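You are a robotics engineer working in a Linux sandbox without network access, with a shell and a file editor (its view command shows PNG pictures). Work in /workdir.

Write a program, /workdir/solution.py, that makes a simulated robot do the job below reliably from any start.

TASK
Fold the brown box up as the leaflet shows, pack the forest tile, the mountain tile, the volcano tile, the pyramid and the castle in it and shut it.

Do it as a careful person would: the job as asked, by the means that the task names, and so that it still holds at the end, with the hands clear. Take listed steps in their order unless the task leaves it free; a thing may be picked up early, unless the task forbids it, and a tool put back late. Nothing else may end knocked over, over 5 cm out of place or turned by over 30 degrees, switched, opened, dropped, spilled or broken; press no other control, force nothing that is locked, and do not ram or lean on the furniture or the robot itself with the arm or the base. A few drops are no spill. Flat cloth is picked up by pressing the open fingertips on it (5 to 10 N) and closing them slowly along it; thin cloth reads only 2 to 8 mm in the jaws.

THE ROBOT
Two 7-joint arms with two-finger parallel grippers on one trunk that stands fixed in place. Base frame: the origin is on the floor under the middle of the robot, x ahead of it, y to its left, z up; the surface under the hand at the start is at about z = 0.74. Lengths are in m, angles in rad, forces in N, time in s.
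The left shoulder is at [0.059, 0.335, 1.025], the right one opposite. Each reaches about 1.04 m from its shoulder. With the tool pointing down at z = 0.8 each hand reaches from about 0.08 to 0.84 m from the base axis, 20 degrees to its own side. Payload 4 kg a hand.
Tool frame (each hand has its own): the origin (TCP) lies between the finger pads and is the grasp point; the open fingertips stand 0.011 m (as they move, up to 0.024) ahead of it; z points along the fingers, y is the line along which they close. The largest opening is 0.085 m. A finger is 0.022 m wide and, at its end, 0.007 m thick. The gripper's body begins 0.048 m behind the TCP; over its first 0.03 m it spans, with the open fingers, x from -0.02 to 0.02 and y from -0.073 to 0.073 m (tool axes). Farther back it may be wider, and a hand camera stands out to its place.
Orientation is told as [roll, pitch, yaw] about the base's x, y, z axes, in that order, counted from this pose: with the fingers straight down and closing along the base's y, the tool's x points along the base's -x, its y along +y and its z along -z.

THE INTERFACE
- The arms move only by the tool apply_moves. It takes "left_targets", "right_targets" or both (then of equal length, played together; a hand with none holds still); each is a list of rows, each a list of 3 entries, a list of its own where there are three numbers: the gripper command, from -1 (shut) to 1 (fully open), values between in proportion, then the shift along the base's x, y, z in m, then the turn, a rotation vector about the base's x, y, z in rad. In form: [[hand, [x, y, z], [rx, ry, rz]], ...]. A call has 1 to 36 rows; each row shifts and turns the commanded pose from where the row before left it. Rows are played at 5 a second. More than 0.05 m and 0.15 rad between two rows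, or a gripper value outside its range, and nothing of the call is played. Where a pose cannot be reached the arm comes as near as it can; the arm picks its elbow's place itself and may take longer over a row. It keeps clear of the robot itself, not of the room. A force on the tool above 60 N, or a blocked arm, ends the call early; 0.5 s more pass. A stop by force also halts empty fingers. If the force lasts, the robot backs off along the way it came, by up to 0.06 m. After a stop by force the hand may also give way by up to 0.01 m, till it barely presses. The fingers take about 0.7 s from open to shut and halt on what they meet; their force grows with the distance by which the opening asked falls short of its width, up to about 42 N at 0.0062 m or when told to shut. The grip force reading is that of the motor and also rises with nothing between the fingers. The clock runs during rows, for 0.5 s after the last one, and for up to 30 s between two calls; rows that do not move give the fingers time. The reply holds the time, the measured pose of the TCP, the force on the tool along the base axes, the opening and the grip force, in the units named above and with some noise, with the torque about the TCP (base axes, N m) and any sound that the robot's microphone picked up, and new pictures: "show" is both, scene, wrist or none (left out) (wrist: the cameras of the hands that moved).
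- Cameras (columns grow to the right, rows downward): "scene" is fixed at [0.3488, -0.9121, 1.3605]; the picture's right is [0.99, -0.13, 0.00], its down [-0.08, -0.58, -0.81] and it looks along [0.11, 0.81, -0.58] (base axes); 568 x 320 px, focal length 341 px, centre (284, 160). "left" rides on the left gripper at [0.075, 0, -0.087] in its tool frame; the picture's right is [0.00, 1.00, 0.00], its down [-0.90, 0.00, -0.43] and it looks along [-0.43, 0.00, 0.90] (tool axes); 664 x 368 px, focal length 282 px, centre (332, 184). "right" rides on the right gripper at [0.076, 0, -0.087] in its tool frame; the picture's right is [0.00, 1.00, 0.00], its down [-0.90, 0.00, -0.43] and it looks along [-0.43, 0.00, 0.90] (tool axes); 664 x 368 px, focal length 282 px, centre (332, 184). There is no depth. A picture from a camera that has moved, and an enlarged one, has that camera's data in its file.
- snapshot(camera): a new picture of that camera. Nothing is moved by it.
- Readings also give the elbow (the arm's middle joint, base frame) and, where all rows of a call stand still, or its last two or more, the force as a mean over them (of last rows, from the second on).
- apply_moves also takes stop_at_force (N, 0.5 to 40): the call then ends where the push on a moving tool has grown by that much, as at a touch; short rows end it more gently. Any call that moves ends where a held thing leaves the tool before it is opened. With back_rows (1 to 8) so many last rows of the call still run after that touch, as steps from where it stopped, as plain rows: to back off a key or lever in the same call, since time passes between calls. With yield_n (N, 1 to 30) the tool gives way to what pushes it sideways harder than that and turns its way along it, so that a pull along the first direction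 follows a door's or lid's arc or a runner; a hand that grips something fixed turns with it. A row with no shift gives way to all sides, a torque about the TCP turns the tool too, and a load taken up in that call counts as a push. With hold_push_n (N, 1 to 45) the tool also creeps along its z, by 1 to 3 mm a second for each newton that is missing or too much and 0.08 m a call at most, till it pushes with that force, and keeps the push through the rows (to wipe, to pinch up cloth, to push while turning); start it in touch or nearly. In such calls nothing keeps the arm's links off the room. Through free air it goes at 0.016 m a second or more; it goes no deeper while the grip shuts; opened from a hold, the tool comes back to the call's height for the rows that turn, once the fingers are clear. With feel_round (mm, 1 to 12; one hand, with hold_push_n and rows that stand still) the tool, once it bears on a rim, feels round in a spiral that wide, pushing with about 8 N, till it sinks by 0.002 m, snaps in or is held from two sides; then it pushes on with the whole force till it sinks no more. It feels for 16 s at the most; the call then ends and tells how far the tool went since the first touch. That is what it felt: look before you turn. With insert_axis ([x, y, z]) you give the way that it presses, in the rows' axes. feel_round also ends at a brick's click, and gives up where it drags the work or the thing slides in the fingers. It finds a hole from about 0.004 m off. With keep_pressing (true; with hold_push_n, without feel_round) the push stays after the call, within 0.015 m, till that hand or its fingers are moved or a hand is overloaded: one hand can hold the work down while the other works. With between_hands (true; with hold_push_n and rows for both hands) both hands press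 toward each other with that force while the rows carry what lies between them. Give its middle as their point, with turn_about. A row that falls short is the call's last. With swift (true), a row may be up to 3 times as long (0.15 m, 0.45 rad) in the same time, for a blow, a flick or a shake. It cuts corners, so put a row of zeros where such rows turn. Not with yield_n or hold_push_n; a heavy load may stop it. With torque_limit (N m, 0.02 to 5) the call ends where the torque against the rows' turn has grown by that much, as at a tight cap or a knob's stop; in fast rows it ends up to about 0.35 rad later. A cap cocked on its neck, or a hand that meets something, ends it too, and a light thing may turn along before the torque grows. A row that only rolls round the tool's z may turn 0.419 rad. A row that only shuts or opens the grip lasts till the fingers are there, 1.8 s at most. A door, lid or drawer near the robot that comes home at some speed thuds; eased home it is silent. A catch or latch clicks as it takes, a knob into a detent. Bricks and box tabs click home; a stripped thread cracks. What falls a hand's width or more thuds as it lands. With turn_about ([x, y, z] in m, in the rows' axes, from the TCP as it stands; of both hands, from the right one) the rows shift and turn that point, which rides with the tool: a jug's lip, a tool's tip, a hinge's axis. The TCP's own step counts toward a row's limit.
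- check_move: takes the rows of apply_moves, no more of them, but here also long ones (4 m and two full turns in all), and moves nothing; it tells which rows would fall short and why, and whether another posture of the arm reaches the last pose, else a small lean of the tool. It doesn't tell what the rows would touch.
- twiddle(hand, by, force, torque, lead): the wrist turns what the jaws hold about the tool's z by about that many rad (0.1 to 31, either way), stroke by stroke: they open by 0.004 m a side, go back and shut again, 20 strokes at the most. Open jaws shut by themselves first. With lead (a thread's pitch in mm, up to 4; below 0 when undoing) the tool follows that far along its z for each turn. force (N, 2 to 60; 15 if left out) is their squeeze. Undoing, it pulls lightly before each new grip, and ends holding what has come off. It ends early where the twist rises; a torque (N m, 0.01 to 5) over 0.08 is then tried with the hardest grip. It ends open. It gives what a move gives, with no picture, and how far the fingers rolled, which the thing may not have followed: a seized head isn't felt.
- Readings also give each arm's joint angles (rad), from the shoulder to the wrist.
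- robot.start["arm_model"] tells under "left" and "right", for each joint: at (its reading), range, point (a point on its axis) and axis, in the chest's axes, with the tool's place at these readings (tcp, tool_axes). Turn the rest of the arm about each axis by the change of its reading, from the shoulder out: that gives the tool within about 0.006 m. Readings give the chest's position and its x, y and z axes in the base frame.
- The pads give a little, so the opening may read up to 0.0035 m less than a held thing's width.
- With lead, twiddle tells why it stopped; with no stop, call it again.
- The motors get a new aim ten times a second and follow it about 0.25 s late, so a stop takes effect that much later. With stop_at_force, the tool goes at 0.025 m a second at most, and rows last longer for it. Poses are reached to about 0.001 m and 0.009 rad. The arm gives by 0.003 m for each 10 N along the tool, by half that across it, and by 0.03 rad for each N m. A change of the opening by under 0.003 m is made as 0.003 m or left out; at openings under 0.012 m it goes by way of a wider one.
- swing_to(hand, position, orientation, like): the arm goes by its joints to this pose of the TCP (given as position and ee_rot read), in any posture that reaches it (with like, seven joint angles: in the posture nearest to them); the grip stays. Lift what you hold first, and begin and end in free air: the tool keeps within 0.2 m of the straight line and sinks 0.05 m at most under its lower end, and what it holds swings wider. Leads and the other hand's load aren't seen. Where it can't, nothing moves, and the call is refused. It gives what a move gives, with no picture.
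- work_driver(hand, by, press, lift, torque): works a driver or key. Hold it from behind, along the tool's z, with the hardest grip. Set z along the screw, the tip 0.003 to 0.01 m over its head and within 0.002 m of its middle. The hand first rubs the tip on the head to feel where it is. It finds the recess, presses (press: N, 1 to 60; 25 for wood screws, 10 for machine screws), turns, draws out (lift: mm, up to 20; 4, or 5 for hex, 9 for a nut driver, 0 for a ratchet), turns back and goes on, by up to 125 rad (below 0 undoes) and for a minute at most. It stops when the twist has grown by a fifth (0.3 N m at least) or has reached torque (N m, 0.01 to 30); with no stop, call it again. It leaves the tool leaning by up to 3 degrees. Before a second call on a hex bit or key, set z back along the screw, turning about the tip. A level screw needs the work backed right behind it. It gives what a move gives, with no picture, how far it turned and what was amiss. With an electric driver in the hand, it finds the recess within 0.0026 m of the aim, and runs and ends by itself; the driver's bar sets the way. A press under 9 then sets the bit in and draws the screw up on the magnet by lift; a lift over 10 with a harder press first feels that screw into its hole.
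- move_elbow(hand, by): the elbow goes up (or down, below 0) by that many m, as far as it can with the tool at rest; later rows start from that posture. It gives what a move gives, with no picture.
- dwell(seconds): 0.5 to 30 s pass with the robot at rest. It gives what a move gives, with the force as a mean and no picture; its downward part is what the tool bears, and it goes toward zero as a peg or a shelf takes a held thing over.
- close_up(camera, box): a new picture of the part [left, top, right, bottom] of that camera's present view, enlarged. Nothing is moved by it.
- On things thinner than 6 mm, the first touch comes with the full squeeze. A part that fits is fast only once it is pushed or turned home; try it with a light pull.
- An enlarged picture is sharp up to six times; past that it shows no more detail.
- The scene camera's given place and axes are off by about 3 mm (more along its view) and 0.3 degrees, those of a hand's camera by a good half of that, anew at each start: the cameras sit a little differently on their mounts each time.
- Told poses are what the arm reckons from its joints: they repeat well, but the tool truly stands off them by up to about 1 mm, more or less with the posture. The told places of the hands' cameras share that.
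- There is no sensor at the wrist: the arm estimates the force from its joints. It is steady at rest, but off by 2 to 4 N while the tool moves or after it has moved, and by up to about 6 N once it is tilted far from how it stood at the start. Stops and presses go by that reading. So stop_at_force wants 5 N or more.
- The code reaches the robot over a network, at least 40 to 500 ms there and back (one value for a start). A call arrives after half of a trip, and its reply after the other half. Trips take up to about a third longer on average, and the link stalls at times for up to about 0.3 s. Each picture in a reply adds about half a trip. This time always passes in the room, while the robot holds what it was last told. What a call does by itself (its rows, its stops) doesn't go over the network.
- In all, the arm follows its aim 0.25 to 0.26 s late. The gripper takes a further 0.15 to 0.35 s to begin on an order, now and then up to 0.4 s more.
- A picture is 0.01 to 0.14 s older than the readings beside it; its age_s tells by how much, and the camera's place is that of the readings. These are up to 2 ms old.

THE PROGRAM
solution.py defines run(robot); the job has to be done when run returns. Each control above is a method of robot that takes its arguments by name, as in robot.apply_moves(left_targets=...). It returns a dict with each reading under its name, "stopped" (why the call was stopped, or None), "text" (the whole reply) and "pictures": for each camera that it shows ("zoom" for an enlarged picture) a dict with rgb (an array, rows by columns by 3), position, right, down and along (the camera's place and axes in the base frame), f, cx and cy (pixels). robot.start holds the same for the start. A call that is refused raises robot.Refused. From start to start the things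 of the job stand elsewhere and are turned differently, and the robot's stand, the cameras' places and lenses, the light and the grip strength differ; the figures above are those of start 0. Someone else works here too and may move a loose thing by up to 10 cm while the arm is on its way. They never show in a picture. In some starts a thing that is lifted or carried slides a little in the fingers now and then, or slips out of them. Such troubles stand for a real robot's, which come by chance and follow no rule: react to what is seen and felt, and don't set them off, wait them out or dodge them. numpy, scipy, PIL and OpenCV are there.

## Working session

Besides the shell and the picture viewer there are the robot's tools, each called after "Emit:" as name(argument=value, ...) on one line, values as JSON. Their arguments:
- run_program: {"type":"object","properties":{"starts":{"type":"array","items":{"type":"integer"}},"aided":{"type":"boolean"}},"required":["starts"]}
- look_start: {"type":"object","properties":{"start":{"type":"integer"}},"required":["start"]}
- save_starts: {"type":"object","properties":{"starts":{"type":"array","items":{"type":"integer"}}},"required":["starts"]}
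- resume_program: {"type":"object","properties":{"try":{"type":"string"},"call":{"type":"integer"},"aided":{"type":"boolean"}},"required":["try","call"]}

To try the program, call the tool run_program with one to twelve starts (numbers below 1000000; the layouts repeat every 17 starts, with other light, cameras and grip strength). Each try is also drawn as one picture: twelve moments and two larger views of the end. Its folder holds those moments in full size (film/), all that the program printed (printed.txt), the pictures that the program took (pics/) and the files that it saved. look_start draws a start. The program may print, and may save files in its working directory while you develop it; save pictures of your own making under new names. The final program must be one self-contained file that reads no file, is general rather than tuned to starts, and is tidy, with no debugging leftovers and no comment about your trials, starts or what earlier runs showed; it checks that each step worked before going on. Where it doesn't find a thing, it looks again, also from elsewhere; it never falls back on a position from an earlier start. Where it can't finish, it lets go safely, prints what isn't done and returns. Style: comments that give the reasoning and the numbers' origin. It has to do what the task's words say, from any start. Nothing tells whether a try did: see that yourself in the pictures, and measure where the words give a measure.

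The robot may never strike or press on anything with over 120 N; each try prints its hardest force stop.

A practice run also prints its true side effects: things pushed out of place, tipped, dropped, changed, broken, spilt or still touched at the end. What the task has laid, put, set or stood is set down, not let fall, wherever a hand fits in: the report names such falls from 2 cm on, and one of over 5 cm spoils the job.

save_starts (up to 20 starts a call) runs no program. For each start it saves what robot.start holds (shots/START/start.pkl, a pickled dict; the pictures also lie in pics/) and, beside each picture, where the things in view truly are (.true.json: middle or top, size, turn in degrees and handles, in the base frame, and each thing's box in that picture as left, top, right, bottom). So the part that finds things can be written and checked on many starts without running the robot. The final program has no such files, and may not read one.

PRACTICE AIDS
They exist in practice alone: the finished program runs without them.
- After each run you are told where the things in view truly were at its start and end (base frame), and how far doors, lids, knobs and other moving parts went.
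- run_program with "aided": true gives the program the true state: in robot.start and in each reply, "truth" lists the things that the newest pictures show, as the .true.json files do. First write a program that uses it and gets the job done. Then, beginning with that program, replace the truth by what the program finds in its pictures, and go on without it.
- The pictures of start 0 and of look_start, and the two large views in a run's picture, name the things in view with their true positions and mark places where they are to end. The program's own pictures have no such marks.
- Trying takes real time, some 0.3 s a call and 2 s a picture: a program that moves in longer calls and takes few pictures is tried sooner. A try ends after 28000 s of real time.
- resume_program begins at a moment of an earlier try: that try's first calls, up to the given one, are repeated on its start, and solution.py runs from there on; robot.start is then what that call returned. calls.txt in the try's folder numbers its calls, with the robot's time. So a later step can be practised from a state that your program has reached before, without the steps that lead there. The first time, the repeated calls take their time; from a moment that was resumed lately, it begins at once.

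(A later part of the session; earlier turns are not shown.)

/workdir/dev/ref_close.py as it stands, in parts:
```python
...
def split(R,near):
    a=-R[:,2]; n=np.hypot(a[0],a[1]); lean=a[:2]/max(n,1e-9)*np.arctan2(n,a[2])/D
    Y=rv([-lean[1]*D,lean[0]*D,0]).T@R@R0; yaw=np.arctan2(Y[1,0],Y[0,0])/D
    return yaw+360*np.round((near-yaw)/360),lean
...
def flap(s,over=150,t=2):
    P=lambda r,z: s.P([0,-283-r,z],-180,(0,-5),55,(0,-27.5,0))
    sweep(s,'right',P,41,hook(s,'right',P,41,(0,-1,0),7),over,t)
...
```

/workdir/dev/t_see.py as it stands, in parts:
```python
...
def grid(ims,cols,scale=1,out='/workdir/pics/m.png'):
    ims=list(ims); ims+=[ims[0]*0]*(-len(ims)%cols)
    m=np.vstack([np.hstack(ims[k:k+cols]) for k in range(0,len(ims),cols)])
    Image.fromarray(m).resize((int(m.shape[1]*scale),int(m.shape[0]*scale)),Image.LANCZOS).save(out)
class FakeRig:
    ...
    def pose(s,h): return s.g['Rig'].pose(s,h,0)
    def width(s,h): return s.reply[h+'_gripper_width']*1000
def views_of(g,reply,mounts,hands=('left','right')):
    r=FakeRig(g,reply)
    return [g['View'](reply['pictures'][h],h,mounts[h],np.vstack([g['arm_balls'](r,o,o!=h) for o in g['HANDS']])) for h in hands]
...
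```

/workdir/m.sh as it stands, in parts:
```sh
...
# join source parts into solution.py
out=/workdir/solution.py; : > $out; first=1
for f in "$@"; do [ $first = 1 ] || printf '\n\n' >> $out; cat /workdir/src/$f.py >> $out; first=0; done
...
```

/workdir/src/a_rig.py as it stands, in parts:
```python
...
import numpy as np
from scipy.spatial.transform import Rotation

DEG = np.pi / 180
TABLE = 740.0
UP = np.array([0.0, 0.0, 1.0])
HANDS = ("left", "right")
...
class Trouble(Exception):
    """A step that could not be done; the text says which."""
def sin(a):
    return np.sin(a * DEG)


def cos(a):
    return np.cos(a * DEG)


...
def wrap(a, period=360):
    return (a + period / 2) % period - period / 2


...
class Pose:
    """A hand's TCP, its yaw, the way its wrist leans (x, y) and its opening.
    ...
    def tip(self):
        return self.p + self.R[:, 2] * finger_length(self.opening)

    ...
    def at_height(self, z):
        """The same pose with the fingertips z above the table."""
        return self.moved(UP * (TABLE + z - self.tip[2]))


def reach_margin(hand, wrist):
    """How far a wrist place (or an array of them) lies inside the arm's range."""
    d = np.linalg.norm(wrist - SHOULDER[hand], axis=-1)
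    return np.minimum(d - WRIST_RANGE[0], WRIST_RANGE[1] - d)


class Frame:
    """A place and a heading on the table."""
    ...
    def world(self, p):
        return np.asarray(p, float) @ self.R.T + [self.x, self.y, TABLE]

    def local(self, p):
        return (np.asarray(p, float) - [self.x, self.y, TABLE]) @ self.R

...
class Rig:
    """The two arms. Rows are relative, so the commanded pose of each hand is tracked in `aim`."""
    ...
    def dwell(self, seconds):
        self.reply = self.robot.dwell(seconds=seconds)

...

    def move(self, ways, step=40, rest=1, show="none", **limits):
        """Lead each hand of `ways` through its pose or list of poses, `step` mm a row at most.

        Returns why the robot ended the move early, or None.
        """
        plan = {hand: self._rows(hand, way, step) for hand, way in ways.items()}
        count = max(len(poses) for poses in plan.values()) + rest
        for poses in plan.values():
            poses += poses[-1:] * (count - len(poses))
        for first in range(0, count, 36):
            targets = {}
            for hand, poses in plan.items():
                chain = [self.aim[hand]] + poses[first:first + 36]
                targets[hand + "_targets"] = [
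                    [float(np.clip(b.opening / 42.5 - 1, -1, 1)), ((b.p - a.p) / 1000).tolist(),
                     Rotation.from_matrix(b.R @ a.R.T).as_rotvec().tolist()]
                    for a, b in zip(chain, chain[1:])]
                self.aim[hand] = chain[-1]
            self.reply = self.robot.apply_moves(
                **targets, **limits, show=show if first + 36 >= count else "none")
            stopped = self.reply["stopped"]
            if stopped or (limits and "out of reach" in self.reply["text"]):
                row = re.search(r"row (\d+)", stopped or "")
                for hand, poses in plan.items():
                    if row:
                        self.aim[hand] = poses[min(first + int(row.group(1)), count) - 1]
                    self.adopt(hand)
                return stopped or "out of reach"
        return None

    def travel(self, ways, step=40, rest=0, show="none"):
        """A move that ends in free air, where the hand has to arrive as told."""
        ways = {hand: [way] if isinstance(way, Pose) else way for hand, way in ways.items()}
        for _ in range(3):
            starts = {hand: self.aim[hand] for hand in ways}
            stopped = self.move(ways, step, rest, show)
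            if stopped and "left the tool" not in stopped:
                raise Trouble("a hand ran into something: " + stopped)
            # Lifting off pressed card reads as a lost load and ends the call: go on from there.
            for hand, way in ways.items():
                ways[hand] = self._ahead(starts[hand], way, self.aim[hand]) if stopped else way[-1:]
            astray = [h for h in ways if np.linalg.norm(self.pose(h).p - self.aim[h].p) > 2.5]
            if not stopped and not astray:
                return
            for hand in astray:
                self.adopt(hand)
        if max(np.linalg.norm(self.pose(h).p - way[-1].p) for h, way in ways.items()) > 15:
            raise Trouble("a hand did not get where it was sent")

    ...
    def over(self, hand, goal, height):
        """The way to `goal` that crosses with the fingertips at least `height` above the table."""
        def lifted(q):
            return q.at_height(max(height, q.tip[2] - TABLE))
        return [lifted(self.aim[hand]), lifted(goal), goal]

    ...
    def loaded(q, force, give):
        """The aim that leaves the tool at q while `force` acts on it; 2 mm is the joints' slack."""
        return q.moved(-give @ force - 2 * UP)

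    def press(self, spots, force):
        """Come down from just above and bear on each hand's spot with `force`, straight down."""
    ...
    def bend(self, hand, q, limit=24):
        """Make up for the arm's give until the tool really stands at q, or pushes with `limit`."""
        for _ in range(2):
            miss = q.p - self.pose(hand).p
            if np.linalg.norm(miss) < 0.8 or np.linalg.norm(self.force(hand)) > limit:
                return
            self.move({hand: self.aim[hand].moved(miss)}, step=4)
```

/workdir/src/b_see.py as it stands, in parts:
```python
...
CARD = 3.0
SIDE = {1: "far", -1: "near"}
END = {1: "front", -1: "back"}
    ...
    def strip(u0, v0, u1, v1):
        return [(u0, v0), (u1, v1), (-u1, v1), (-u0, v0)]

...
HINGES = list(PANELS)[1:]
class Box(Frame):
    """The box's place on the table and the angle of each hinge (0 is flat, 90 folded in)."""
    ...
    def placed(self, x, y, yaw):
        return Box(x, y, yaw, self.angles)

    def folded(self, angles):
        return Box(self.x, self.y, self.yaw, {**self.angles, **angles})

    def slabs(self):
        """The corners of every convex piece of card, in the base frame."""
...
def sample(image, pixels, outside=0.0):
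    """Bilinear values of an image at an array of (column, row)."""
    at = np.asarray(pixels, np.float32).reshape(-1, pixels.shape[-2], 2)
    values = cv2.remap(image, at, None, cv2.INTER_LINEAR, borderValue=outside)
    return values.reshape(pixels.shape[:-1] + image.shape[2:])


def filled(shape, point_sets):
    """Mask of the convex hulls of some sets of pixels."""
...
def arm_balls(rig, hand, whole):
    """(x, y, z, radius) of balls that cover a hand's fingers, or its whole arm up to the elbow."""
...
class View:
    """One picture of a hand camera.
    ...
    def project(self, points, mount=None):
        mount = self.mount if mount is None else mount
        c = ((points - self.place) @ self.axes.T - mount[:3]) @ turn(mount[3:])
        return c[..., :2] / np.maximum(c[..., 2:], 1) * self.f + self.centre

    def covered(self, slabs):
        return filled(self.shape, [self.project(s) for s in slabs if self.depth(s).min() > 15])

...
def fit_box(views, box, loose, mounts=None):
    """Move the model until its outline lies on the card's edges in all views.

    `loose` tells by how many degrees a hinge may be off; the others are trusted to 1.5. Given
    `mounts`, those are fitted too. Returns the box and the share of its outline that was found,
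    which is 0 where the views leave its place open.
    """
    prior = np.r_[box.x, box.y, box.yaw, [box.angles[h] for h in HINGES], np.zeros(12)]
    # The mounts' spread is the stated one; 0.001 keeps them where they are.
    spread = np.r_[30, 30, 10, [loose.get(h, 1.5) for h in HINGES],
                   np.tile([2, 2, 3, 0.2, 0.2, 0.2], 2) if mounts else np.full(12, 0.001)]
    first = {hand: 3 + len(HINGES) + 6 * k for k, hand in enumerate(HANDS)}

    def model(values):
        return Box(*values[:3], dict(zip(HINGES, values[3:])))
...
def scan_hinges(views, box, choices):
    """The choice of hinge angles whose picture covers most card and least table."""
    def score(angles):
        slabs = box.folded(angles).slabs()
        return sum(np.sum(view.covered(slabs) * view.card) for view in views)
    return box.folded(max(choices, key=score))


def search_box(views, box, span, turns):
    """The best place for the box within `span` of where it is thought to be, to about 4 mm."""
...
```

```bash
cd /workdir && python3 - <<'E'
import re
s=open('src/a_rig.py').read()
s=s.replace('''def move(self, ways, step=40, rest=1, show="none", **limits):''','''def move(self, ways, step=40, rest=1, **limits):''')
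s=s.replace('''            self.reply = self.robot.apply_moves(
                **targets, **limits, show=show if first + 36 >= count else "none")
''','''            self.reply = self.robot.apply_moves(**targets, **limits, show="none")
''')
s=s.replace('''def travel(self, ways, step=40, rest=0, show="none"):''','''def travel(self, ways, step=40, rest=0):''')
s=s.replace('stopped = self.move(ways, step, rest, show)','stopped = self.move(ways, step, rest)')
open('src/a_rig.py','w').write(s)
s=open('src/b_see.py').read()
s=s.replace('''    `loose` tells by how many degrees a hinge may be off; the others are trusted to 1.5. Given
    `mounts`, those are fitted too. Returns the box and the share of its outline that was found,
    which is 0 where the views leave its place open.
''','''    `loose` tells by how many degrees a hinge may be off; the others are trusted to 1.5. Given
    `mounts`, those are fitted too. Returns the box and the share of its outline that was found,
    which is 0 where the views leave its place open.
''')
open('src/b_see.py','w').write(s)
E
cat > src/c_room.py <<'E'
# ---------------------------------------------------------------------------------------------
# Finding the blank, and a place on the table where there is room to fold it

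GOOD_FIT = 0.6      # share of the outline; the rest may lie against the board or the floor


class Room:
    """A map of the bare table: how far each place lies from the nearest thing or edge."""
    CELL = 5
    CORNER = np.array([100, -900])

    def __init__(self, views, box):
        x, y = np.meshgrid(np.arange(100, 1100, self.CELL), np.arange(-900, 600, self.CELL))
        ground = np.dstack([x, y, np.full(x.shape, TABLE)])
        bare = np.any([sample(self._bare(view, box), view.project(ground)) > 0.5 for view in views], 0)
        top = filled(x.shape, [np.argwhere(bare)[:, ::-1]])
        blank = filled(x.shape, [self._cells(slab) for slab in box.slabs()])
        free = cv2.morphologyEx(bare.astype(np.uint8) | blank, cv2.MORPH_CLOSE, np.ones((5, 5)))
        self.to_things = self._distance(free | (1 - top))
        self.to_anything = self._distance(free & top)

    @staticmethod
    def _bare(view, box):
        """The smooth grey patches next to the card; shadows are too soft to break them up."""
        light = np.log(cv2.GaussianBlur(view.rgb[..., 1], (0, 0), 1.5))
        smooth = (np.hypot(*np.gradient(light)) < 0.025) & (view.card < -0.5)
        count, labels = cv2.connectedComponents(cv2.erode(smooth.astype(np.uint8), np.ones((3, 3))))
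        rim = (cv2.dilate(view.covered(box.slabs()), np.ones((25, 25))) > 0) & (labels > 0)
        shares = np.bincount(labels[rim], minlength=count)
        if not shares.any():
            return np.zeros(view.shape, np.float32)
        # The leaflet is half as bright again as the table, the robot's stand half as bright.
        level = np.median(light[rim])
        keep = [k for k in np.flatnonzero(shares > 60)
                if abs(np.median(light[rim & (labels == k)]) - level) < 0.25]
        return cv2.dilate(np.isin(labels, keep).astype(np.float32), np.ones((5, 5)))

    def _cells(self, points):
        return (points[..., :2] - self.CORNER) / self.CELL

    def _distance(self, free):
        inside, outside = (cv2.distanceTransform(m, cv2.DIST_L2, 5) for m in (free, 1 - free))
        return (inside - outside) * self.CELL

    def best_place(self, box, area, poses):
        """The place where an area around the box is free and the hands reach all their poses.

        `area` is an outline in the box frame; poses(box) lists (hand, pose) at the ends of reach.
        """
        rim = np.vstack([np.linspace(a, b, 12) for a, b in zip(area, area[1:] + area[:1])])
        x, y = np.meshgrid(np.arange(350, 700, 5.0), np.arange(-400, 50, 5.0))
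        shifts = np.c_[x.ravel(), y.ravel(), np.zeros(x.size)]
        best = (-np.inf,)
        for yaw in range(-15, 16, 3):
            here = box.placed(0, 0, yaw)
            points = shifts[:, None] + here.world(np.c_[rim, np.zeros(len(rim))])
            room = sample(self.to_anything, self._cells(points), -100).min(1)
            reach = np.min([reach_margin(hand, shifts + q.wrist) for hand, q in poses(here)], 0)
            # The scarcer of the two counts most; where both are ample, stay square and near.
            score = (np.minimum(np.minimum(room + 10, reach), 25)
                     + 0.2 * (np.minimum(room, 25) + np.minimum(reach, 45)) - 0.15 * abs(yaw)
                     - 0.005 * np.hypot(x - box.x, y - box.y).ravel())
            k = np.argmax(score)
            if score[k] > best[0]:
                best = score[k], box.placed(*shifts[k, :2], yaw), room[k], reach[k]
        if best[2] < -20 or best[3] < -5:
            raise Trouble("there is no room for the box within reach")
        return best[1]

    def path(self, box, goal):
        """Small steps from one place to another that brush the things around as little as can be."""
        start = np.array([box.x, box.y, box.yaw])
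        change = np.array([goal.x - box.x, goal.y - box.y, wrap(goal.yaw - box.yaw)])
        corners = box.local(np.vstack(box.slabs()))

        def steps(shift, turned, back):
            via = start + change * [shift, shift, turned] + [0, -back, 0]
            return [box.placed(*place) for a, b in ((start, via), (via, start + change))
                    for place in np.linspace(a, b, 2 + int(np.max(abs(b - a) / [7, 7, 1.5])))[1:]]

        def brush(path):
            points = np.array([step.world(corners) for step in path])
            return max(5 - sample(self.to_things, self._cells(points), 100).min(1)[2:].min(initial=5), 0)

        paths = [steps(*way) for way in itertools.product((0.5, 1, 0), (0.5, 0, 1), (0, 30))]
        return min(paths, key=lambda path: brush(path) + 0.03 * len(path))


class Job:
    """The rig, what is known of the box and the room, and the ways to look at and hold the box."""

    def __init__(self, robot):
        self.rig = Rig(robot)
        self.mounts = {hand: np.zeros(6) for hand in HANDS}
        self.box = self.room = None
        self.packed = {}

    def view(self, hand):
        balls = np.vstack([arm_balls(self.rig, h, whole=h != hand) for h in HANDS])
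        picture = self.rig.robot.snapshot(camera=hand)["pictures"][hand]
        return View(picture, hand, self.mounts[hand], balls)

    def views_from(self, poses):
        self.rig.travel({hand: self.rig.over(hand, q, q.tip[2] - TABLE) for hand, q in poses.items()},
                        rest=1)
        return [self.view(hand) for hand in poses]

    def look(self, poses, loose=None, choices=({},)):
        """Find the box anew from these poses, or from higher up. Returns how far it had moved.

        `choices` are guesses at hinges that may stand anywhere; `loose` is as in fit_box.
        """
        for rise in (0, 70, 140):
            views = self.views_from({hand: q.moved(rise * UP) for hand, q in poses.items()})
            here = scan_hinges(views, self.box, choices)
            # Someone may have moved it by 10 cm, too far for the fit alone.
            there = scan_hinges(views, search_box(views, here, 140, range(-40, 41, 5)), choices)
            (near, found), (far, found_far) = (fit_box(views, b, loose or {}) for b in (here, there))
            box, found = (far, found_far) if found_far > found + 0.05 else (near, found)
            if found > GOOD_FIT:
                moved = np.hypot(box.x - self.box.x, box.y - self.box.y)
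                moved += 150 * abs(sin(box.yaw - self.box.yaw))
                self.box = box
                return moved
        raise Trouble("the box is not to be seen")

    def lift(self, hand, height=110):
        """Straight up, slowly at first: the arm is still bent if it has been pressing."""
        q = self.rig.aim[hand]
        if q.tip[2] - TABLE < height:
            clear = min(max(self.rig.pose(hand).tip[2] - TABLE + 12, 15), height)
            self.rig.move({hand: q.at_height(clear)}, step=10, rest=0)
            self.rig.travel({hand: q.at_height(height)})

    def hold(self, hand, spot, force, watch):
        """Bear on the card at spot(box), while the other hand sees from watch(box) that it is there."""
        rig = self.rig
        for _ in range(4):
            rig.travel({hand: rig.over(hand, spot(self.box).at_height(75), 100)})
            if self.look(watch(self.box)) > 10:
                continue
            if not rig.move({hand: spot(self.box).moved(10 * UP)}, step=20, rest=0, stop_at_force=12):
                rig.press({hand: spot(self.box)}, force)
                if self.look(watch(self.box)) < 7:
                    return
            self.lift(hand)
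        raise Trouble("the box could not be held")


def floor_spot(box):
    """The left hand on the front of the floor, leaning out of the right hand's way."""
    return box.pose([0, 58, CARD], 90, (0, 35), 0, (0, 11))


def drag_spots(box):
    return {"left": floor_spot(box), "right": box.pose([0, -205, CARD], -270, (0, -10), 0, (0, -11))}


def over_blank(box):
    return {hand: q.at_height(130) for hand, q in drag_spots(box).items()}


def find_blank(job):
    """Find the blank, map the table and measure how the hand cameras sit on their mounts.

    A camera that sits off its place sees the blank shifted one way from one side and the other way
    from the other, so each hand looks from both sides, and from high and low.
    """
    table = Frame(0, 0, 0)
    for shift in ([0, 0, 0], [40, -80, 20], [-40, 60, 20]):
        def high(left, left_yaw, right, right_yaw):
            return {"left": table.pose(np.add(left, shift), left_yaw),
                    "right": table.pose(np.add(right, shift), right_yaw)}

        views = job.views_from(high([450, 110, 310], 0, [480, -240, 310], -90))
        views += job.views_from(high([470, 70, 310], 270, [480, -330, 310], -270))
        box = search_box(views, Box(500, -150, 0), 340, range(-180, 180, 6))
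        box, found = fit_box(views, box, {})
        if found < GOOD_FIT - 0.2:
            continue
        job.rig.travel({"left": table.pose([450, 130, 260], 90)})
        views += job.views_from(over_blank(box))
        box, found = fit_box(views, box, dict.fromkeys(HINGES, 0.3), job.mounts)
        if found > GOOD_FIT and all(fit_box([v], box, {})[1] > GOOD_FIT for v in views[-2:]):
            job.box, job.room = box, Room(views, box)
            return
    raise Trouble("the blank was not found")


def make_room(job):
    """Drag the blank with a fingertip of each hand to where the hands get all round it."""
    area = [(-158, -280), (-100, -345), (100, -345), (165, -280), (175, 140), (100, 212),
            (-100, 212), (-158, 140)]
    goal = job.room.best_place(job.box, area, folding_poses)
    rig = job.rig
    for _ in range(5):
        box = job.box
        if np.hypot(box.x - goal.x, box.y - goal.y) < 6 and abs(wrap(box.yaw - goal.yaw)) < 2:
            return
        if job.look(over_blank(box)) > 10:
            continue
        # The pads grip the card (0.6) better than the card the table (0.4).
        spots = drag_spots(job.box)
        rig.press(spots, 9)
        load = {hand: rig.aim[hand].p - spots[hand].p for hand in HANDS}
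        path = [drag_spots(step) for step in job.room.path(job.box, goal)]
        rig.move({hand: [step[hand].moved(load[hand]) for step in path] for hand in HANDS})
        job.box = goal
        job.look(over_blank(goal))
    raise Trouble("the blank could not be moved to a free place")
E
cat > src/d_fold.py <<'E'
# ---------------------------------------------------------------------------------------------
# Folding

class Flap:
    """A flat panel with a free edge, as the right or left hand's pad works on it.

    The hand leans 5 degrees outward, so that only the outer finger reaches the table.
    """

    def __init__(self, box, hand, hinge, out, length, yaw, opening):
        self.box, self.hand, self.length, self.yaw, self.opening = box, hand, length, yaw, opening
        self.hinge, self.way = np.array(hinge, float), np.array(out, float)
        self.out = box.R @ [*out, 0]

    def pad(self, r, z):
        """The pad's lower edge r outward of the hinge and z above the table."""
        return self.box.pose([*(self.hinge + self.way * r), z], self.yaw, 5 * self.way,
                             self.opening, self.way * self.opening / 2)

    def behind(self, angle):
        """The pad's edge on the outer face of the panel at this angle, 10 mm from its end."""
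        r, half = self.length - 10, CARD / 2
        return self.pad(r * cos(angle) + half * sin(angle), half + r * sin(angle) - half * cos(angle))

    def hook(self, rig, top=60, push=15, stiffness=5.5, floor=5):
        """Pry the panel off the table: no finger gets under it.

        The pad pushes on the cut edge with `push`, along the card, and takes it round by friction
        against the crease's `stiffness` (1.6 N m per m of crease). The edge is found by touch,
        with the fingertip bearing on the table with `floor`.
        """
        hand, out, length = self.hand, self.out, self.length
        rig.travel({hand: rig.over(hand, self.pad(length + 10, 12), 90)}, rest=1)
        give, free = rig.give(hand), rig.force(hand)
        want, z = out * (push + 1) + UP * floor, 0 if floor else 3
        rig.move({hand: [rig.loaded(self.pad(length + r, z), out * force + UP * floor, give)
                         for r, force in ((10, 0), (2, 3), (0, push + 1))]}, step=4)
        for _ in range(4):
            excess = rig.force(hand) - free - want
            excess = out * (excess @ out) + UP * excess[2] * bool(floor)
            if np.abs(excess).max() < 3:
                break
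            rig.move({hand: rig.aim[hand].moved(0.85 * give @ excess)}, step=4)
        self.hinge += self.way * np.clip((rig.pose(hand).p - self.pad(length, 0).p) @ out + 1, -3, 3)
        slack = rig.aim[hand].p - rig.loaded(self.pad(length, z), want, give).p
        arc = []
        for a in np.linspace(0, top, 11):
            force = (push * (out * cos(a) + UP * sin(a))
                     + stiffness * np.interp(a, [0, 20, 60], [0, 1, 0.7]) * (out * sin(a) - UP * cos(a)))
            q = rig.loaded(self.pad(length * cos(a), z + length * sin(a)), force, give)
            arc.append(q.moved(slack * np.interp(a, [0, 40], [1, 0])))
        rig.move({hand: arc}, step=6)
        rig.travel({hand: [self.pad((length + 4) * cos(top), (length + 4) * sin(top)),
                           self.pad(length + 12, length * sin(top))]}, step=15)

    def sweep(self, rig, angle, seconds):
        """Get behind the pried-up panel, bend it to `angle` and hold it there: creases creep."""
        hand, length = self.hand, self.length
        rig.travel({hand: rig.over(hand, self.pad(length + 8, 4), 0)}, step=20)
        way = [self.pad(length * cos(a), max(3, length * sin(a) - 12)) for a in range(20, 61, 10)]
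        rig.move({hand: way + [self.behind(a) for a in np.linspace(70, angle, 9)]}, step=8)
        rig.bend(hand, self.behind(angle))
        if seconds:
            rig.dwell(seconds)
        rig.travel({hand: [self.behind(a) for a in np.linspace(angle, 70, 5)]
                    + [self.pad(length - 5, length - 10), self.pad(length - 5, 90)]}, step=20)


def crease(job, name, flap, watch, rest, angle, seconds, push=15):
    """Bend a panel until it stands within `rest` by itself; flap(box) tells how it is worked."""
    for _ in range(5):
        work = flap(job.box)
        if job.box.angles[name] < 15:
            work.hook(job.rig, push=push)
        work.sweep(job.rig, angle, seconds)
        job.look(watch(job.box), {name: 15}, [{name: a} for a in range(0, 111, 5)])
        now = job.box.angles[name]
        if now >= rest[0]:
            return
        if now > 15:
            # It keeps about half of what is added to the bend.
            angle = min(angle + 2 * (rest[1] - now), angle + 8, 176)
    raise Trouble(f"the {name} does not stay up")


def side_flap(box, k):
    return Flap(box, "right", (k * 96.5, -22), (k, 0), 49, -270, 85)


def from_behind(box):
    return {"right": box.pose([0, -110, 150], -270)}


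def fold_sides(job):
    """Both sides must stand at 85 or more, or the inner wall will land on their ears."""
    job.hold("left", floor_spot, 35, from_behind)
    for k, side in SIDE.items():
        crease(job, f"{side} side", lambda box: side_flap(box, k), from_behind, (85.5, 88), 149, 12)
        for end in END.values():
            job.box.angles[f"{side} {end} ear"] = -12   # levered outward by the deep bend
        job.look(from_behind(job.box), {f"{side} {end} ear": 8 for end in END.values()})


def ear_grip(box, hand, k, j, angle, opening=0, z=25):
    """A hand astride the ear of side k and end j, 40 mm from its hinge."""
    yaw = 180 - 90 * k if hand == "left" else 90 * k - 180
    if (hand, k, j) == ("right", 1, 1):
        yaw = -270
    return box.pose([k * (96.5 - 40 * sin(angle)), j * (78.5 + 40 * cos(angle)), z],
                    yaw + k * j * angle, opening=opening)


def fold_ear(job, hand, k, j, watch):
    """Pinch an ear and turn it in; a push would lean its side wall outward again."""
    rig, name = job.rig, f"{SIDE[k]} {END[j]} ear"
    for _ in range(3):
        def grip(*args):
            return ear_grip(job.box, hand, k, j, *args)

        rig.travel({hand: rig.over(hand, grip(-8, 44, 65), 90)})
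        if not rig.move({hand: grip(-8, 44)}, step=20, rest=0, stop_at_force=10):
            rig.move({hand: grip(0)}, rest=3)
            if 0.8 < rig.width(hand) < 6:
                rig.move({hand: [grip(a) for a in np.linspace(0, 148, 21)]})
                rig.dwell(4)
                rig.move({hand: [grip(a) for a in np.linspace(148, 86, 10)]}, rest=0)
                rig.move({hand: grip(86, 30)}, rest=3)
                job.lift(hand, 90)
                job.box.angles[name] = 86
                return
            rig.move({hand: grip(0, 44)}, rest=3)
        job.lift(hand)
        job.look(watch(job.box), {name: 10})
    raise Trouble(f"the {name} could not be gripped")


def aside_spot(box):
    return box.pose([-42, 20, CARD], 90, (-12, 30), 0, (-7, 11))


def back_spot(box):
    return box.pose([0, -55, CARD], -180, (0, -25), 0, (0, -7))


def from_front(box):
    return {"left": box.pose([0, 110, 150], 270)}


def fold_ears(job):
    """The right hand does three ears; for the last it holds, and the left does it."""
    for k in SIDE:
        fold_ear(job, "right", k, -1, from_behind)
    job.rig.travel(from_behind(job.box))
    job.lift("left")
    job.hold("left", aside_spot, 30, from_behind)
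    fold_ear(job, "right", 1, 1, from_behind)
    job.rig.travel({"right": job.rig.over("right", from_behind(job.box)["right"], 100)})
    job.lift("left")
    job.look(from_front(job.box))
    job.hold("right", back_spot, 35, from_front)
    fold_ear(job, "left", -1, 1, from_front)


def wall_grip(box, opening=0):
    """The left hand astride the front wall and the inner wall, low down."""
    return box.pose([0, 78.8, 14], 180, opening=opening)


def wall_top_spot(box):
    return box.pose([-80, 75, 55], -270, (-12, -25))


def roll_front(job):
    """Raise the front wall and roll the inner wall over it, in one stroke of a finger."""
    def finger(v, z, lean, opening, behind=7):
        return job.box.pose([0, v, z], 180, (0, lean), opening, (0, -opening / 2 - behind))

    # The back of the finger gets under the curled-up edge and takes it over the top. The hand
    # is shut while it is low, where the second finger would meet the tile board.
    rig = job.rig
    rig.travel({"left": rig.over("left", finger(198, 45, 0, 0), 45)}, rest=2)
    rig.travel({"left": finger(196, 4, 0, 0)}, step=20)
    rig.move({"left": [finger(*q) for q in (
        (183, 4, 0, 0), (171, 32, 4, 0), (160, 46, 6, 0), (148, 57, 8, 14), (135, 69, 10, 24),
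        (120, 78, 12, 34), (100, 85, 14, 42), (82, 86, 15, 50), (68, 84, 15, 50), (55, 79, 15, 50),
        (43, 70, 15, 50), (34, 58, 15, 50))]}, step=6)
    # Then its pad swings the inner wall down about its hinge (v 75.5, z 51), while the other
    # finger backs the front wall.
    way = []
    for c in range(0, 81, 10):
        v, z = 75.5 - 38 * cos(c) - 1.5 * sin(c), 51 - 38 * sin(c) + 1.5 * cos(c)
        lean = np.interp(c, [15, 60], [15, 0])
        way.append(finger(v, z, lean, (84 - v) / cos(lean), 0))
    rig.move({"left": way}, step=3)
    rig.move({"left": wall_grip(job.box)}, rest=4)


def click_tabs(job):
    """Press on the wall's top while the pinch comes and goes, until the tabs click into the slots.

    A tight pinch brings the tabs over the slots but keeps the inner wall from sliding down.
    """
    rig, box = job.rig, job.box
    job.lift("right", 90)
    rig.travel({"right": [box.pose([-70, 10, 90], -270, (-8, -25)), wall_top_spot(box).at_height(80)]})
    rig.move({"left": wall_grip(box, 13)}, rest=4)
    rig.press({"right": wall_top_spot(box)}, 27)
    for opening in (0, 13) * 3:
        rig.move({"left": wall_grip(box, opening)}, rest=4)
        if "click" in rig.reply["text"]:
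            break
    job.lift("right", 80)
    rig.travel({"right": [box.pose([-70, 10, 100], -270, (-8, -25)), from_behind(box)["right"]]})


def fold_front(job):
    latched = {"front wall": 89, "wall top": 85, "inner wall": 95}
    # Prying about the wall's top curls the far end up; the wide plate would slip off the pad.
    Flap(job.box, "left", (0, 135), (0, 1), 50.3, 180, 55).hook(job.rig, 62, push=17, stiffness=6)
    roll_front(job)
    click_tabs(job)
    job.rig.move({"left": wall_grip(job.box, 85)}, rest=4)
    job.lift("left")
    job.box = job.box.folded(latched)
    job.look(from_behind(job.box))


def folding_poses(box):
    """The poses of the first half of the job that are nearest to and farthest from the shoulders."""
    return [("left", floor_spot(box)), ("left", wall_grip(box)), ("right", wall_top_spot(box)),
            ("left", ear_grip(box, "left", -1, 1, 148)), ("right", ear_grip(box, "right", 1, 1, 0)),
            ("right", ear_grip(box, "right", -1, -1, 0)), ("right", back_spot(box)),
            ("right", side_flap(box, -1).pad(60, 0)), ("right", side_flap(box, 1).pad(60, 0)),
            ("right", drag_spots(box)["right"])]
E
cat > dev/t_room.py <<'E'
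from t_see import *
g=load('a_rig','b_see','c_room','d_fold'); ims=[]
def show_room(g,room,B,goal,path=()):
    d=room.to_anything; im=np.zeros(d.shape+(3,),'u1'); im[d>0]=(160,160,160); im[(d<=0)&(room.to_things>0)]=(0,0,90)
    im=cv2.resize(im,None,fx=2,fy=2,interpolation=0)
    for b,c in [(p,(200,200,0)) for p in path[::6]]+[(B,(255,0,0)),(goal,(0,130,0))]:
        m=g['filled'](im.shape[:2],[room._cells(s)*2+.5 for s in b.slabs()])
        cv2.drawContours(im,cv2.findContours(m,0,1)[0],-1,c,1)
    return im[::-1].copy()
if __name__=='__main__':
  for s in (20,22,30,32):
    b,o=pickle.load(open(f'runs/053_start{s}/survey.pkl','rb')); M={h:np.zeros(6) for h in g['HANDS']}
    V=sum([views_of(g,r,M) for r in o],[])
    B=g['Box'](b['centre'][0]*1000,b['centre'][1]*1000,g['wrap'](b['yaw']-180)); B,q=g['fit_box'](V,B,dict.fromkeys(g['HINGES'],.3),M)
    t=time.time(); room=g['Room'](V,B)
    area = [(-158, -280), (-100, -345), (100, -345), (165, -280), (175, 140), (100, 212),(-100, 212), (-158, 140)]
    goal=room.best_place(B,area,g['folding_poses']); path=room.path(B,goal)
    print(s,goal.x,goal.y,goal.yaw,[int(g['reach_margin'](h,q.wrist)) for h,q in g['folding_poses'](goal)],len(path),time.time()-t)
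    ims.append(show_room(g,room,B,goal,path))
  grid(ims,4)
E
python3 dev/t_room.py
```

```text
20 480.0 -155.0 0 [230, 128, 49, 151, 118, 83, 166, 67, 133, 174] 30 0.22369790077209473
22 545.0 -150.0 0 [175, 83, 110, 113, 59, 147, 231, 127, 69, 226] 6 0.206878662109375
30 545.0 -220.0 0 [141, 36, 93, 60, 88, 141, 227, 103, 83, 212] 4 0.20435380935668945
32 495.0 -85.0 0 [216, 162, 94, 194, 68, 116, 185, 118, 97, 183] 20 0.19821405410766602
```

View /workdir/pics/m.png

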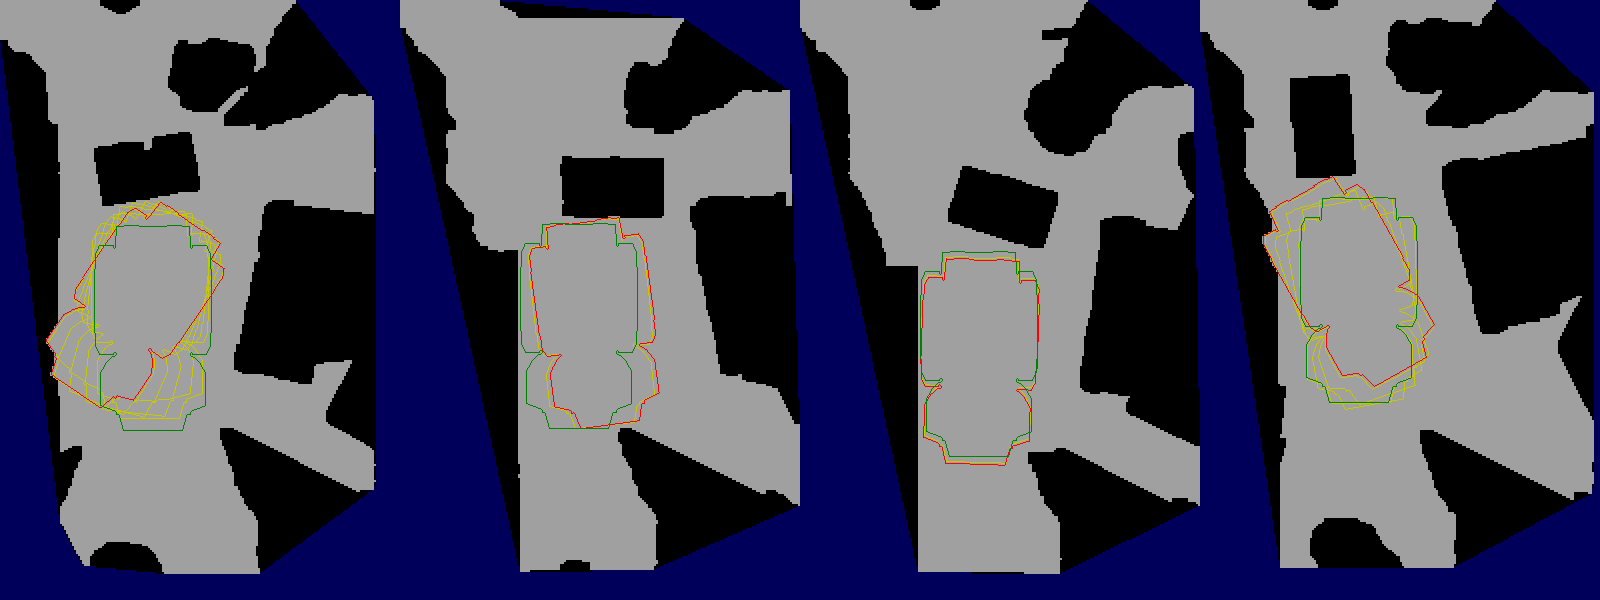

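```bash
cd /workdir && python3 - <<'E'
s=open('src/c_room.py').read()
s=s.replace('''        top = filled(x.shape, [np.argwhere(bare)[:, ::-1]])
''','''        # Grey floor can pass for table here and there, so the near edge is taken as a line.
        rows = np.flatnonzero(bare.any(1) & (y[:, 0] < 0))
        slope, edge = siegelslopes(x[rows, bare[rows].argmax(1)], y[rows, 0])
        top = (x >= edge + slope * y).astype(np.uint8)
''')
s=s.replace('''            return {"left": table.pose(np.add(left, shift), left_yaw),
                    "right": table.pose(np.add(right, shift), right_yaw)}

        views = job.views_from(high([450, 110, 310], 0, [480, -240, 310], -90))
        views += job.views_from(high([470, 70, 310], 270, [480, -330, 310], -270))
''','''            return {"left": table.pose(np.add(left, shift), left_yaw, opening=85),
                    "right": table.pose(np.add(right, shift), right_yaw, opening=85)}

        views = job.views_from(high([450, 110, 320], 0, [480, -240, 320], -90))
        views += job.views_from(high([470, 100, 320], 90, [590, -380, 320], -180))
        views += job.views_from(high([470, 60, 320], 270, [490, -380, 320], -270))
''')
s=s.replace('''        job.rig.travel({"left": table.pose([450, 130, 260], 90)})
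''','''        job.rig.travel({"left": table.pose([450, 100, 260], 90)})
''')
open('src/c_room.py','w').write(s)
s=open('src/a_rig.py').read()
s=s.replace('from scipy.spatial.transform import Rotation\n','from scipy.spatial.transform import Rotation\nfrom scipy.stats import siegelslopes\n')
open('src/a_rig.py','w').write(s)
E
cat > src/dbg.py <<'E'
# ---- development only
import pickle, traceback, os
np.set_printoptions(precision=1, suppress=True, linewidth=200)
SHORT = {h: "".join(w[0] for w in h.split()) if " " in h else h for h in HINGES}
SHORT.update({"far wing": "fW", "near wing": "nW"})
def true_name(h):
    h = h.replace("far ", "left ").replace("near ", "right ").replace(" wing", " lid wing")
    return "brown box " + ("lid flap" if h == "flap" else h)
LOG = open("log.txt", "w")
def log(*a):
    print(*a, file=LOG); LOG.flush()
def say(*a):
    print(*a); log(*a)
class Spy:
    def __init__(self, robot, n=0):
        self.r, self.n, self.start, self.Refused = robot, n, robot.start, robot.Refused
        self.T, self.now, self.t = {}, {}, 0
        self.take(robot.start)
    def take(self, r):
        self.t = r.get("t", self.t)
        for t in r.get("truth") or []:
            self.T[t["name"]] = t
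            if "now" in t: self.now[t["name"]] = (t["now"], self.n)
    def __getattr__(self, name):
        def call(**kw):
            r = getattr(self.r, name)(**kw); self.n += 1; self.take(r)
            if name == "apply_moves":
                ex = [l for l in r["text"].split("\n") if l.strip() and not l.startswith(("t:", "left_", "right_", "chest", "truth", "left joints", "right joints", "stops so"))]
                if ex: log("   #%d" % self.n, " / ".join(ex)[:230])
            return r
        return call
_view, _look, _move = Job.view, Job.look, Rig.move
REC = []
def view(self, hand):
    v = _view(self, hand); v.n = self.rig.robot.n
    REC.append(dict(n=v.n, hand=hand, reply={k: x for k, x in self.rig.reply.items() if k not in ("pictures", "truth")}, mount=v.mount.copy(),
                    box=self.box and (self.box.x, self.box.y, self.box.yaw, dict(self.box.angles)), T=dict(self.rig.robot.T),
                    picture=dict(rgb=(v.rgb - 4).astype("u1"), position=v.place / 1000, right=v.axes[0], down=v.axes[1], along=v.axes[2], f=v.f, cx=v.centre[0] + .5, cy=v.centre[1] + .5)))
    return v
def angles(job, n0=0):
    s = job.rig.robot; o = []
    for h in HINGES:
        t = s.now.get(true_name(h)); e = job.box.angles[h]
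        if abs(e) > 2.5 or (t and abs(t[0]) > 2.5): o.append("%s %.0f/%s" % (SHORT[h], e, "%.0f" % t[0] if t and t[1] > n0 else "?"))
    return " ".join(o)
def look(self, *a, **k):
    s = self.rig.robot; n0 = s.n
    try: moved = _look(self, *a, **k)
    finally:
        b = s.T.get("brown box"); B = self.box
        e = np.array([B.x - b["centre"][0] * 1000, B.y - b["centre"][1] * 1000, wrap(B.yaw - b["yaw"] + 180)]) if b else ""
        log("  look #%d" % s.n, np.array([B.x, B.y, B.yaw]), "err", e, angles(self, n0))
    return moved
_fit = fit_box
FOUND = []
def fit_box(*a, **k):
    r = _fit(*a, **k); log("      fit %.2f" % r[1]) if r[1] < .8 else 0
    return r
def move(self, ways, *a, **k):
    r = _move(self, ways, *a, **k)
    for h in ways:
        f = self.force(h); e = self.pose(h).p - self.aim[h].p
        if np.abs(f).max() > 7 or np.abs(e).max() > 2.5: log("     #%d %s F%s e%s w%.1f" % (self.robot.n, h[0], f, e, self.width(h)))
    return r
Job.view, Job.look, Rig.move = view, look, move
def dump(job):
    b = job.box; r = job.room
    return dict(n=job.rig.robot.n, model=job.rig.model, mounts={h: m.copy() for h, m in job.mounts.items()}, box=b and (b.x, b.y, b.yaw, dict(b.angles)), room=r and r.__dict__,
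                aim={h: (q.p, q.yaw, q.lean, q.opening) for h, q in job.rig.aim.items()}, packed=dict(job.packed))
def run(robot):
    steps = [globals()[n] for n in DEV_STEPS]
    if DEV_STATE:
        st = pickle.loads(DEV_STATE); robot.start["arm_model"] = st["model"]
        job = Job(Spy(robot, st["n"])); job.mounts = st["mounts"]; job.box = Box(*st["box"]); job.packed = st["packed"]
        job.room = Room.__new__(Room); job.room.__dict__.update(st["room"]); job.rig.aim = {h: Pose(*a) for h, a in st["aim"].items()}
    else:
        job = Job(Spy(robot))
    s = job.rig.robot; states = {}
    try:
        for step in steps:
            states[step.__name__] = dump(job); log("== %s #%d t=%.0f" % (step.__name__, s.n, s.t))
            step(job)
        states["end"] = dump(job); log("== end #%d t=%.0f" % (s.n, s.t)); say("done", angles(job))
    except Exception as e:
        log(traceback.format_exc()); say("FAILED in", step.__name__, "#%d" % s.n, repr(e)[:200])
    pickle.dump(states, open("states.pkl", "wb")); pickle.dump(REC, open("views.pkl", "wb"))
E
cat > mk.py <<'E'
#!/usr/bin/env python3
"""mk.py first last [run]: dev solution with steps first..last; with run, from that run's saved state"""
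import sys,glob,pickle,os,py_compile,zlib
STEPS="find_blank make_room fold_sides fold_ears fold_front slide_box crease_lid raise_lid pack_tiles shut_lid".split()
a,b=STEPS.index(sys.argv[1]),STEPS.index(sys.argv[2])
parts=[p for p in sorted(glob.glob('/workdir/src/[a-f]_*.py'))]
src='\n\n'.join(open(p).read() for p in parts); st='None'
if len(sys.argv)>3:
    r=glob.glob('/workdir/runs/%s*'%sys.argv[3])[0]; S=pickle.load(open(r+'/states.pkl','rb')); s=S.get(STEPS[a]) or S['end']
    st='__import__("zlib").decompress(%r)'%zlib.compress(pickle.dumps(s)); print('resume',os.path.basename(r),s['n'])
src+='\nDEV_STEPS=%r\nDEV_STATE=%s\n'%(STEPS[a:b+1],st)+open('/workdir/src/dbg.py').read()
if os.environ.get('X'): src+='\n'+open('/workdir/dev/'+os.environ['X']).read()
open('/workdir/solution.py','w').write(src); py_compile.compile('/workdir/solution.py',doraise=True); print('ok')
E
chmod +x mk.py; ./mk.py find_blank fold_front; python3 -m pyflakes solution.py 2>/dev/null | head
```

```text
ok
```

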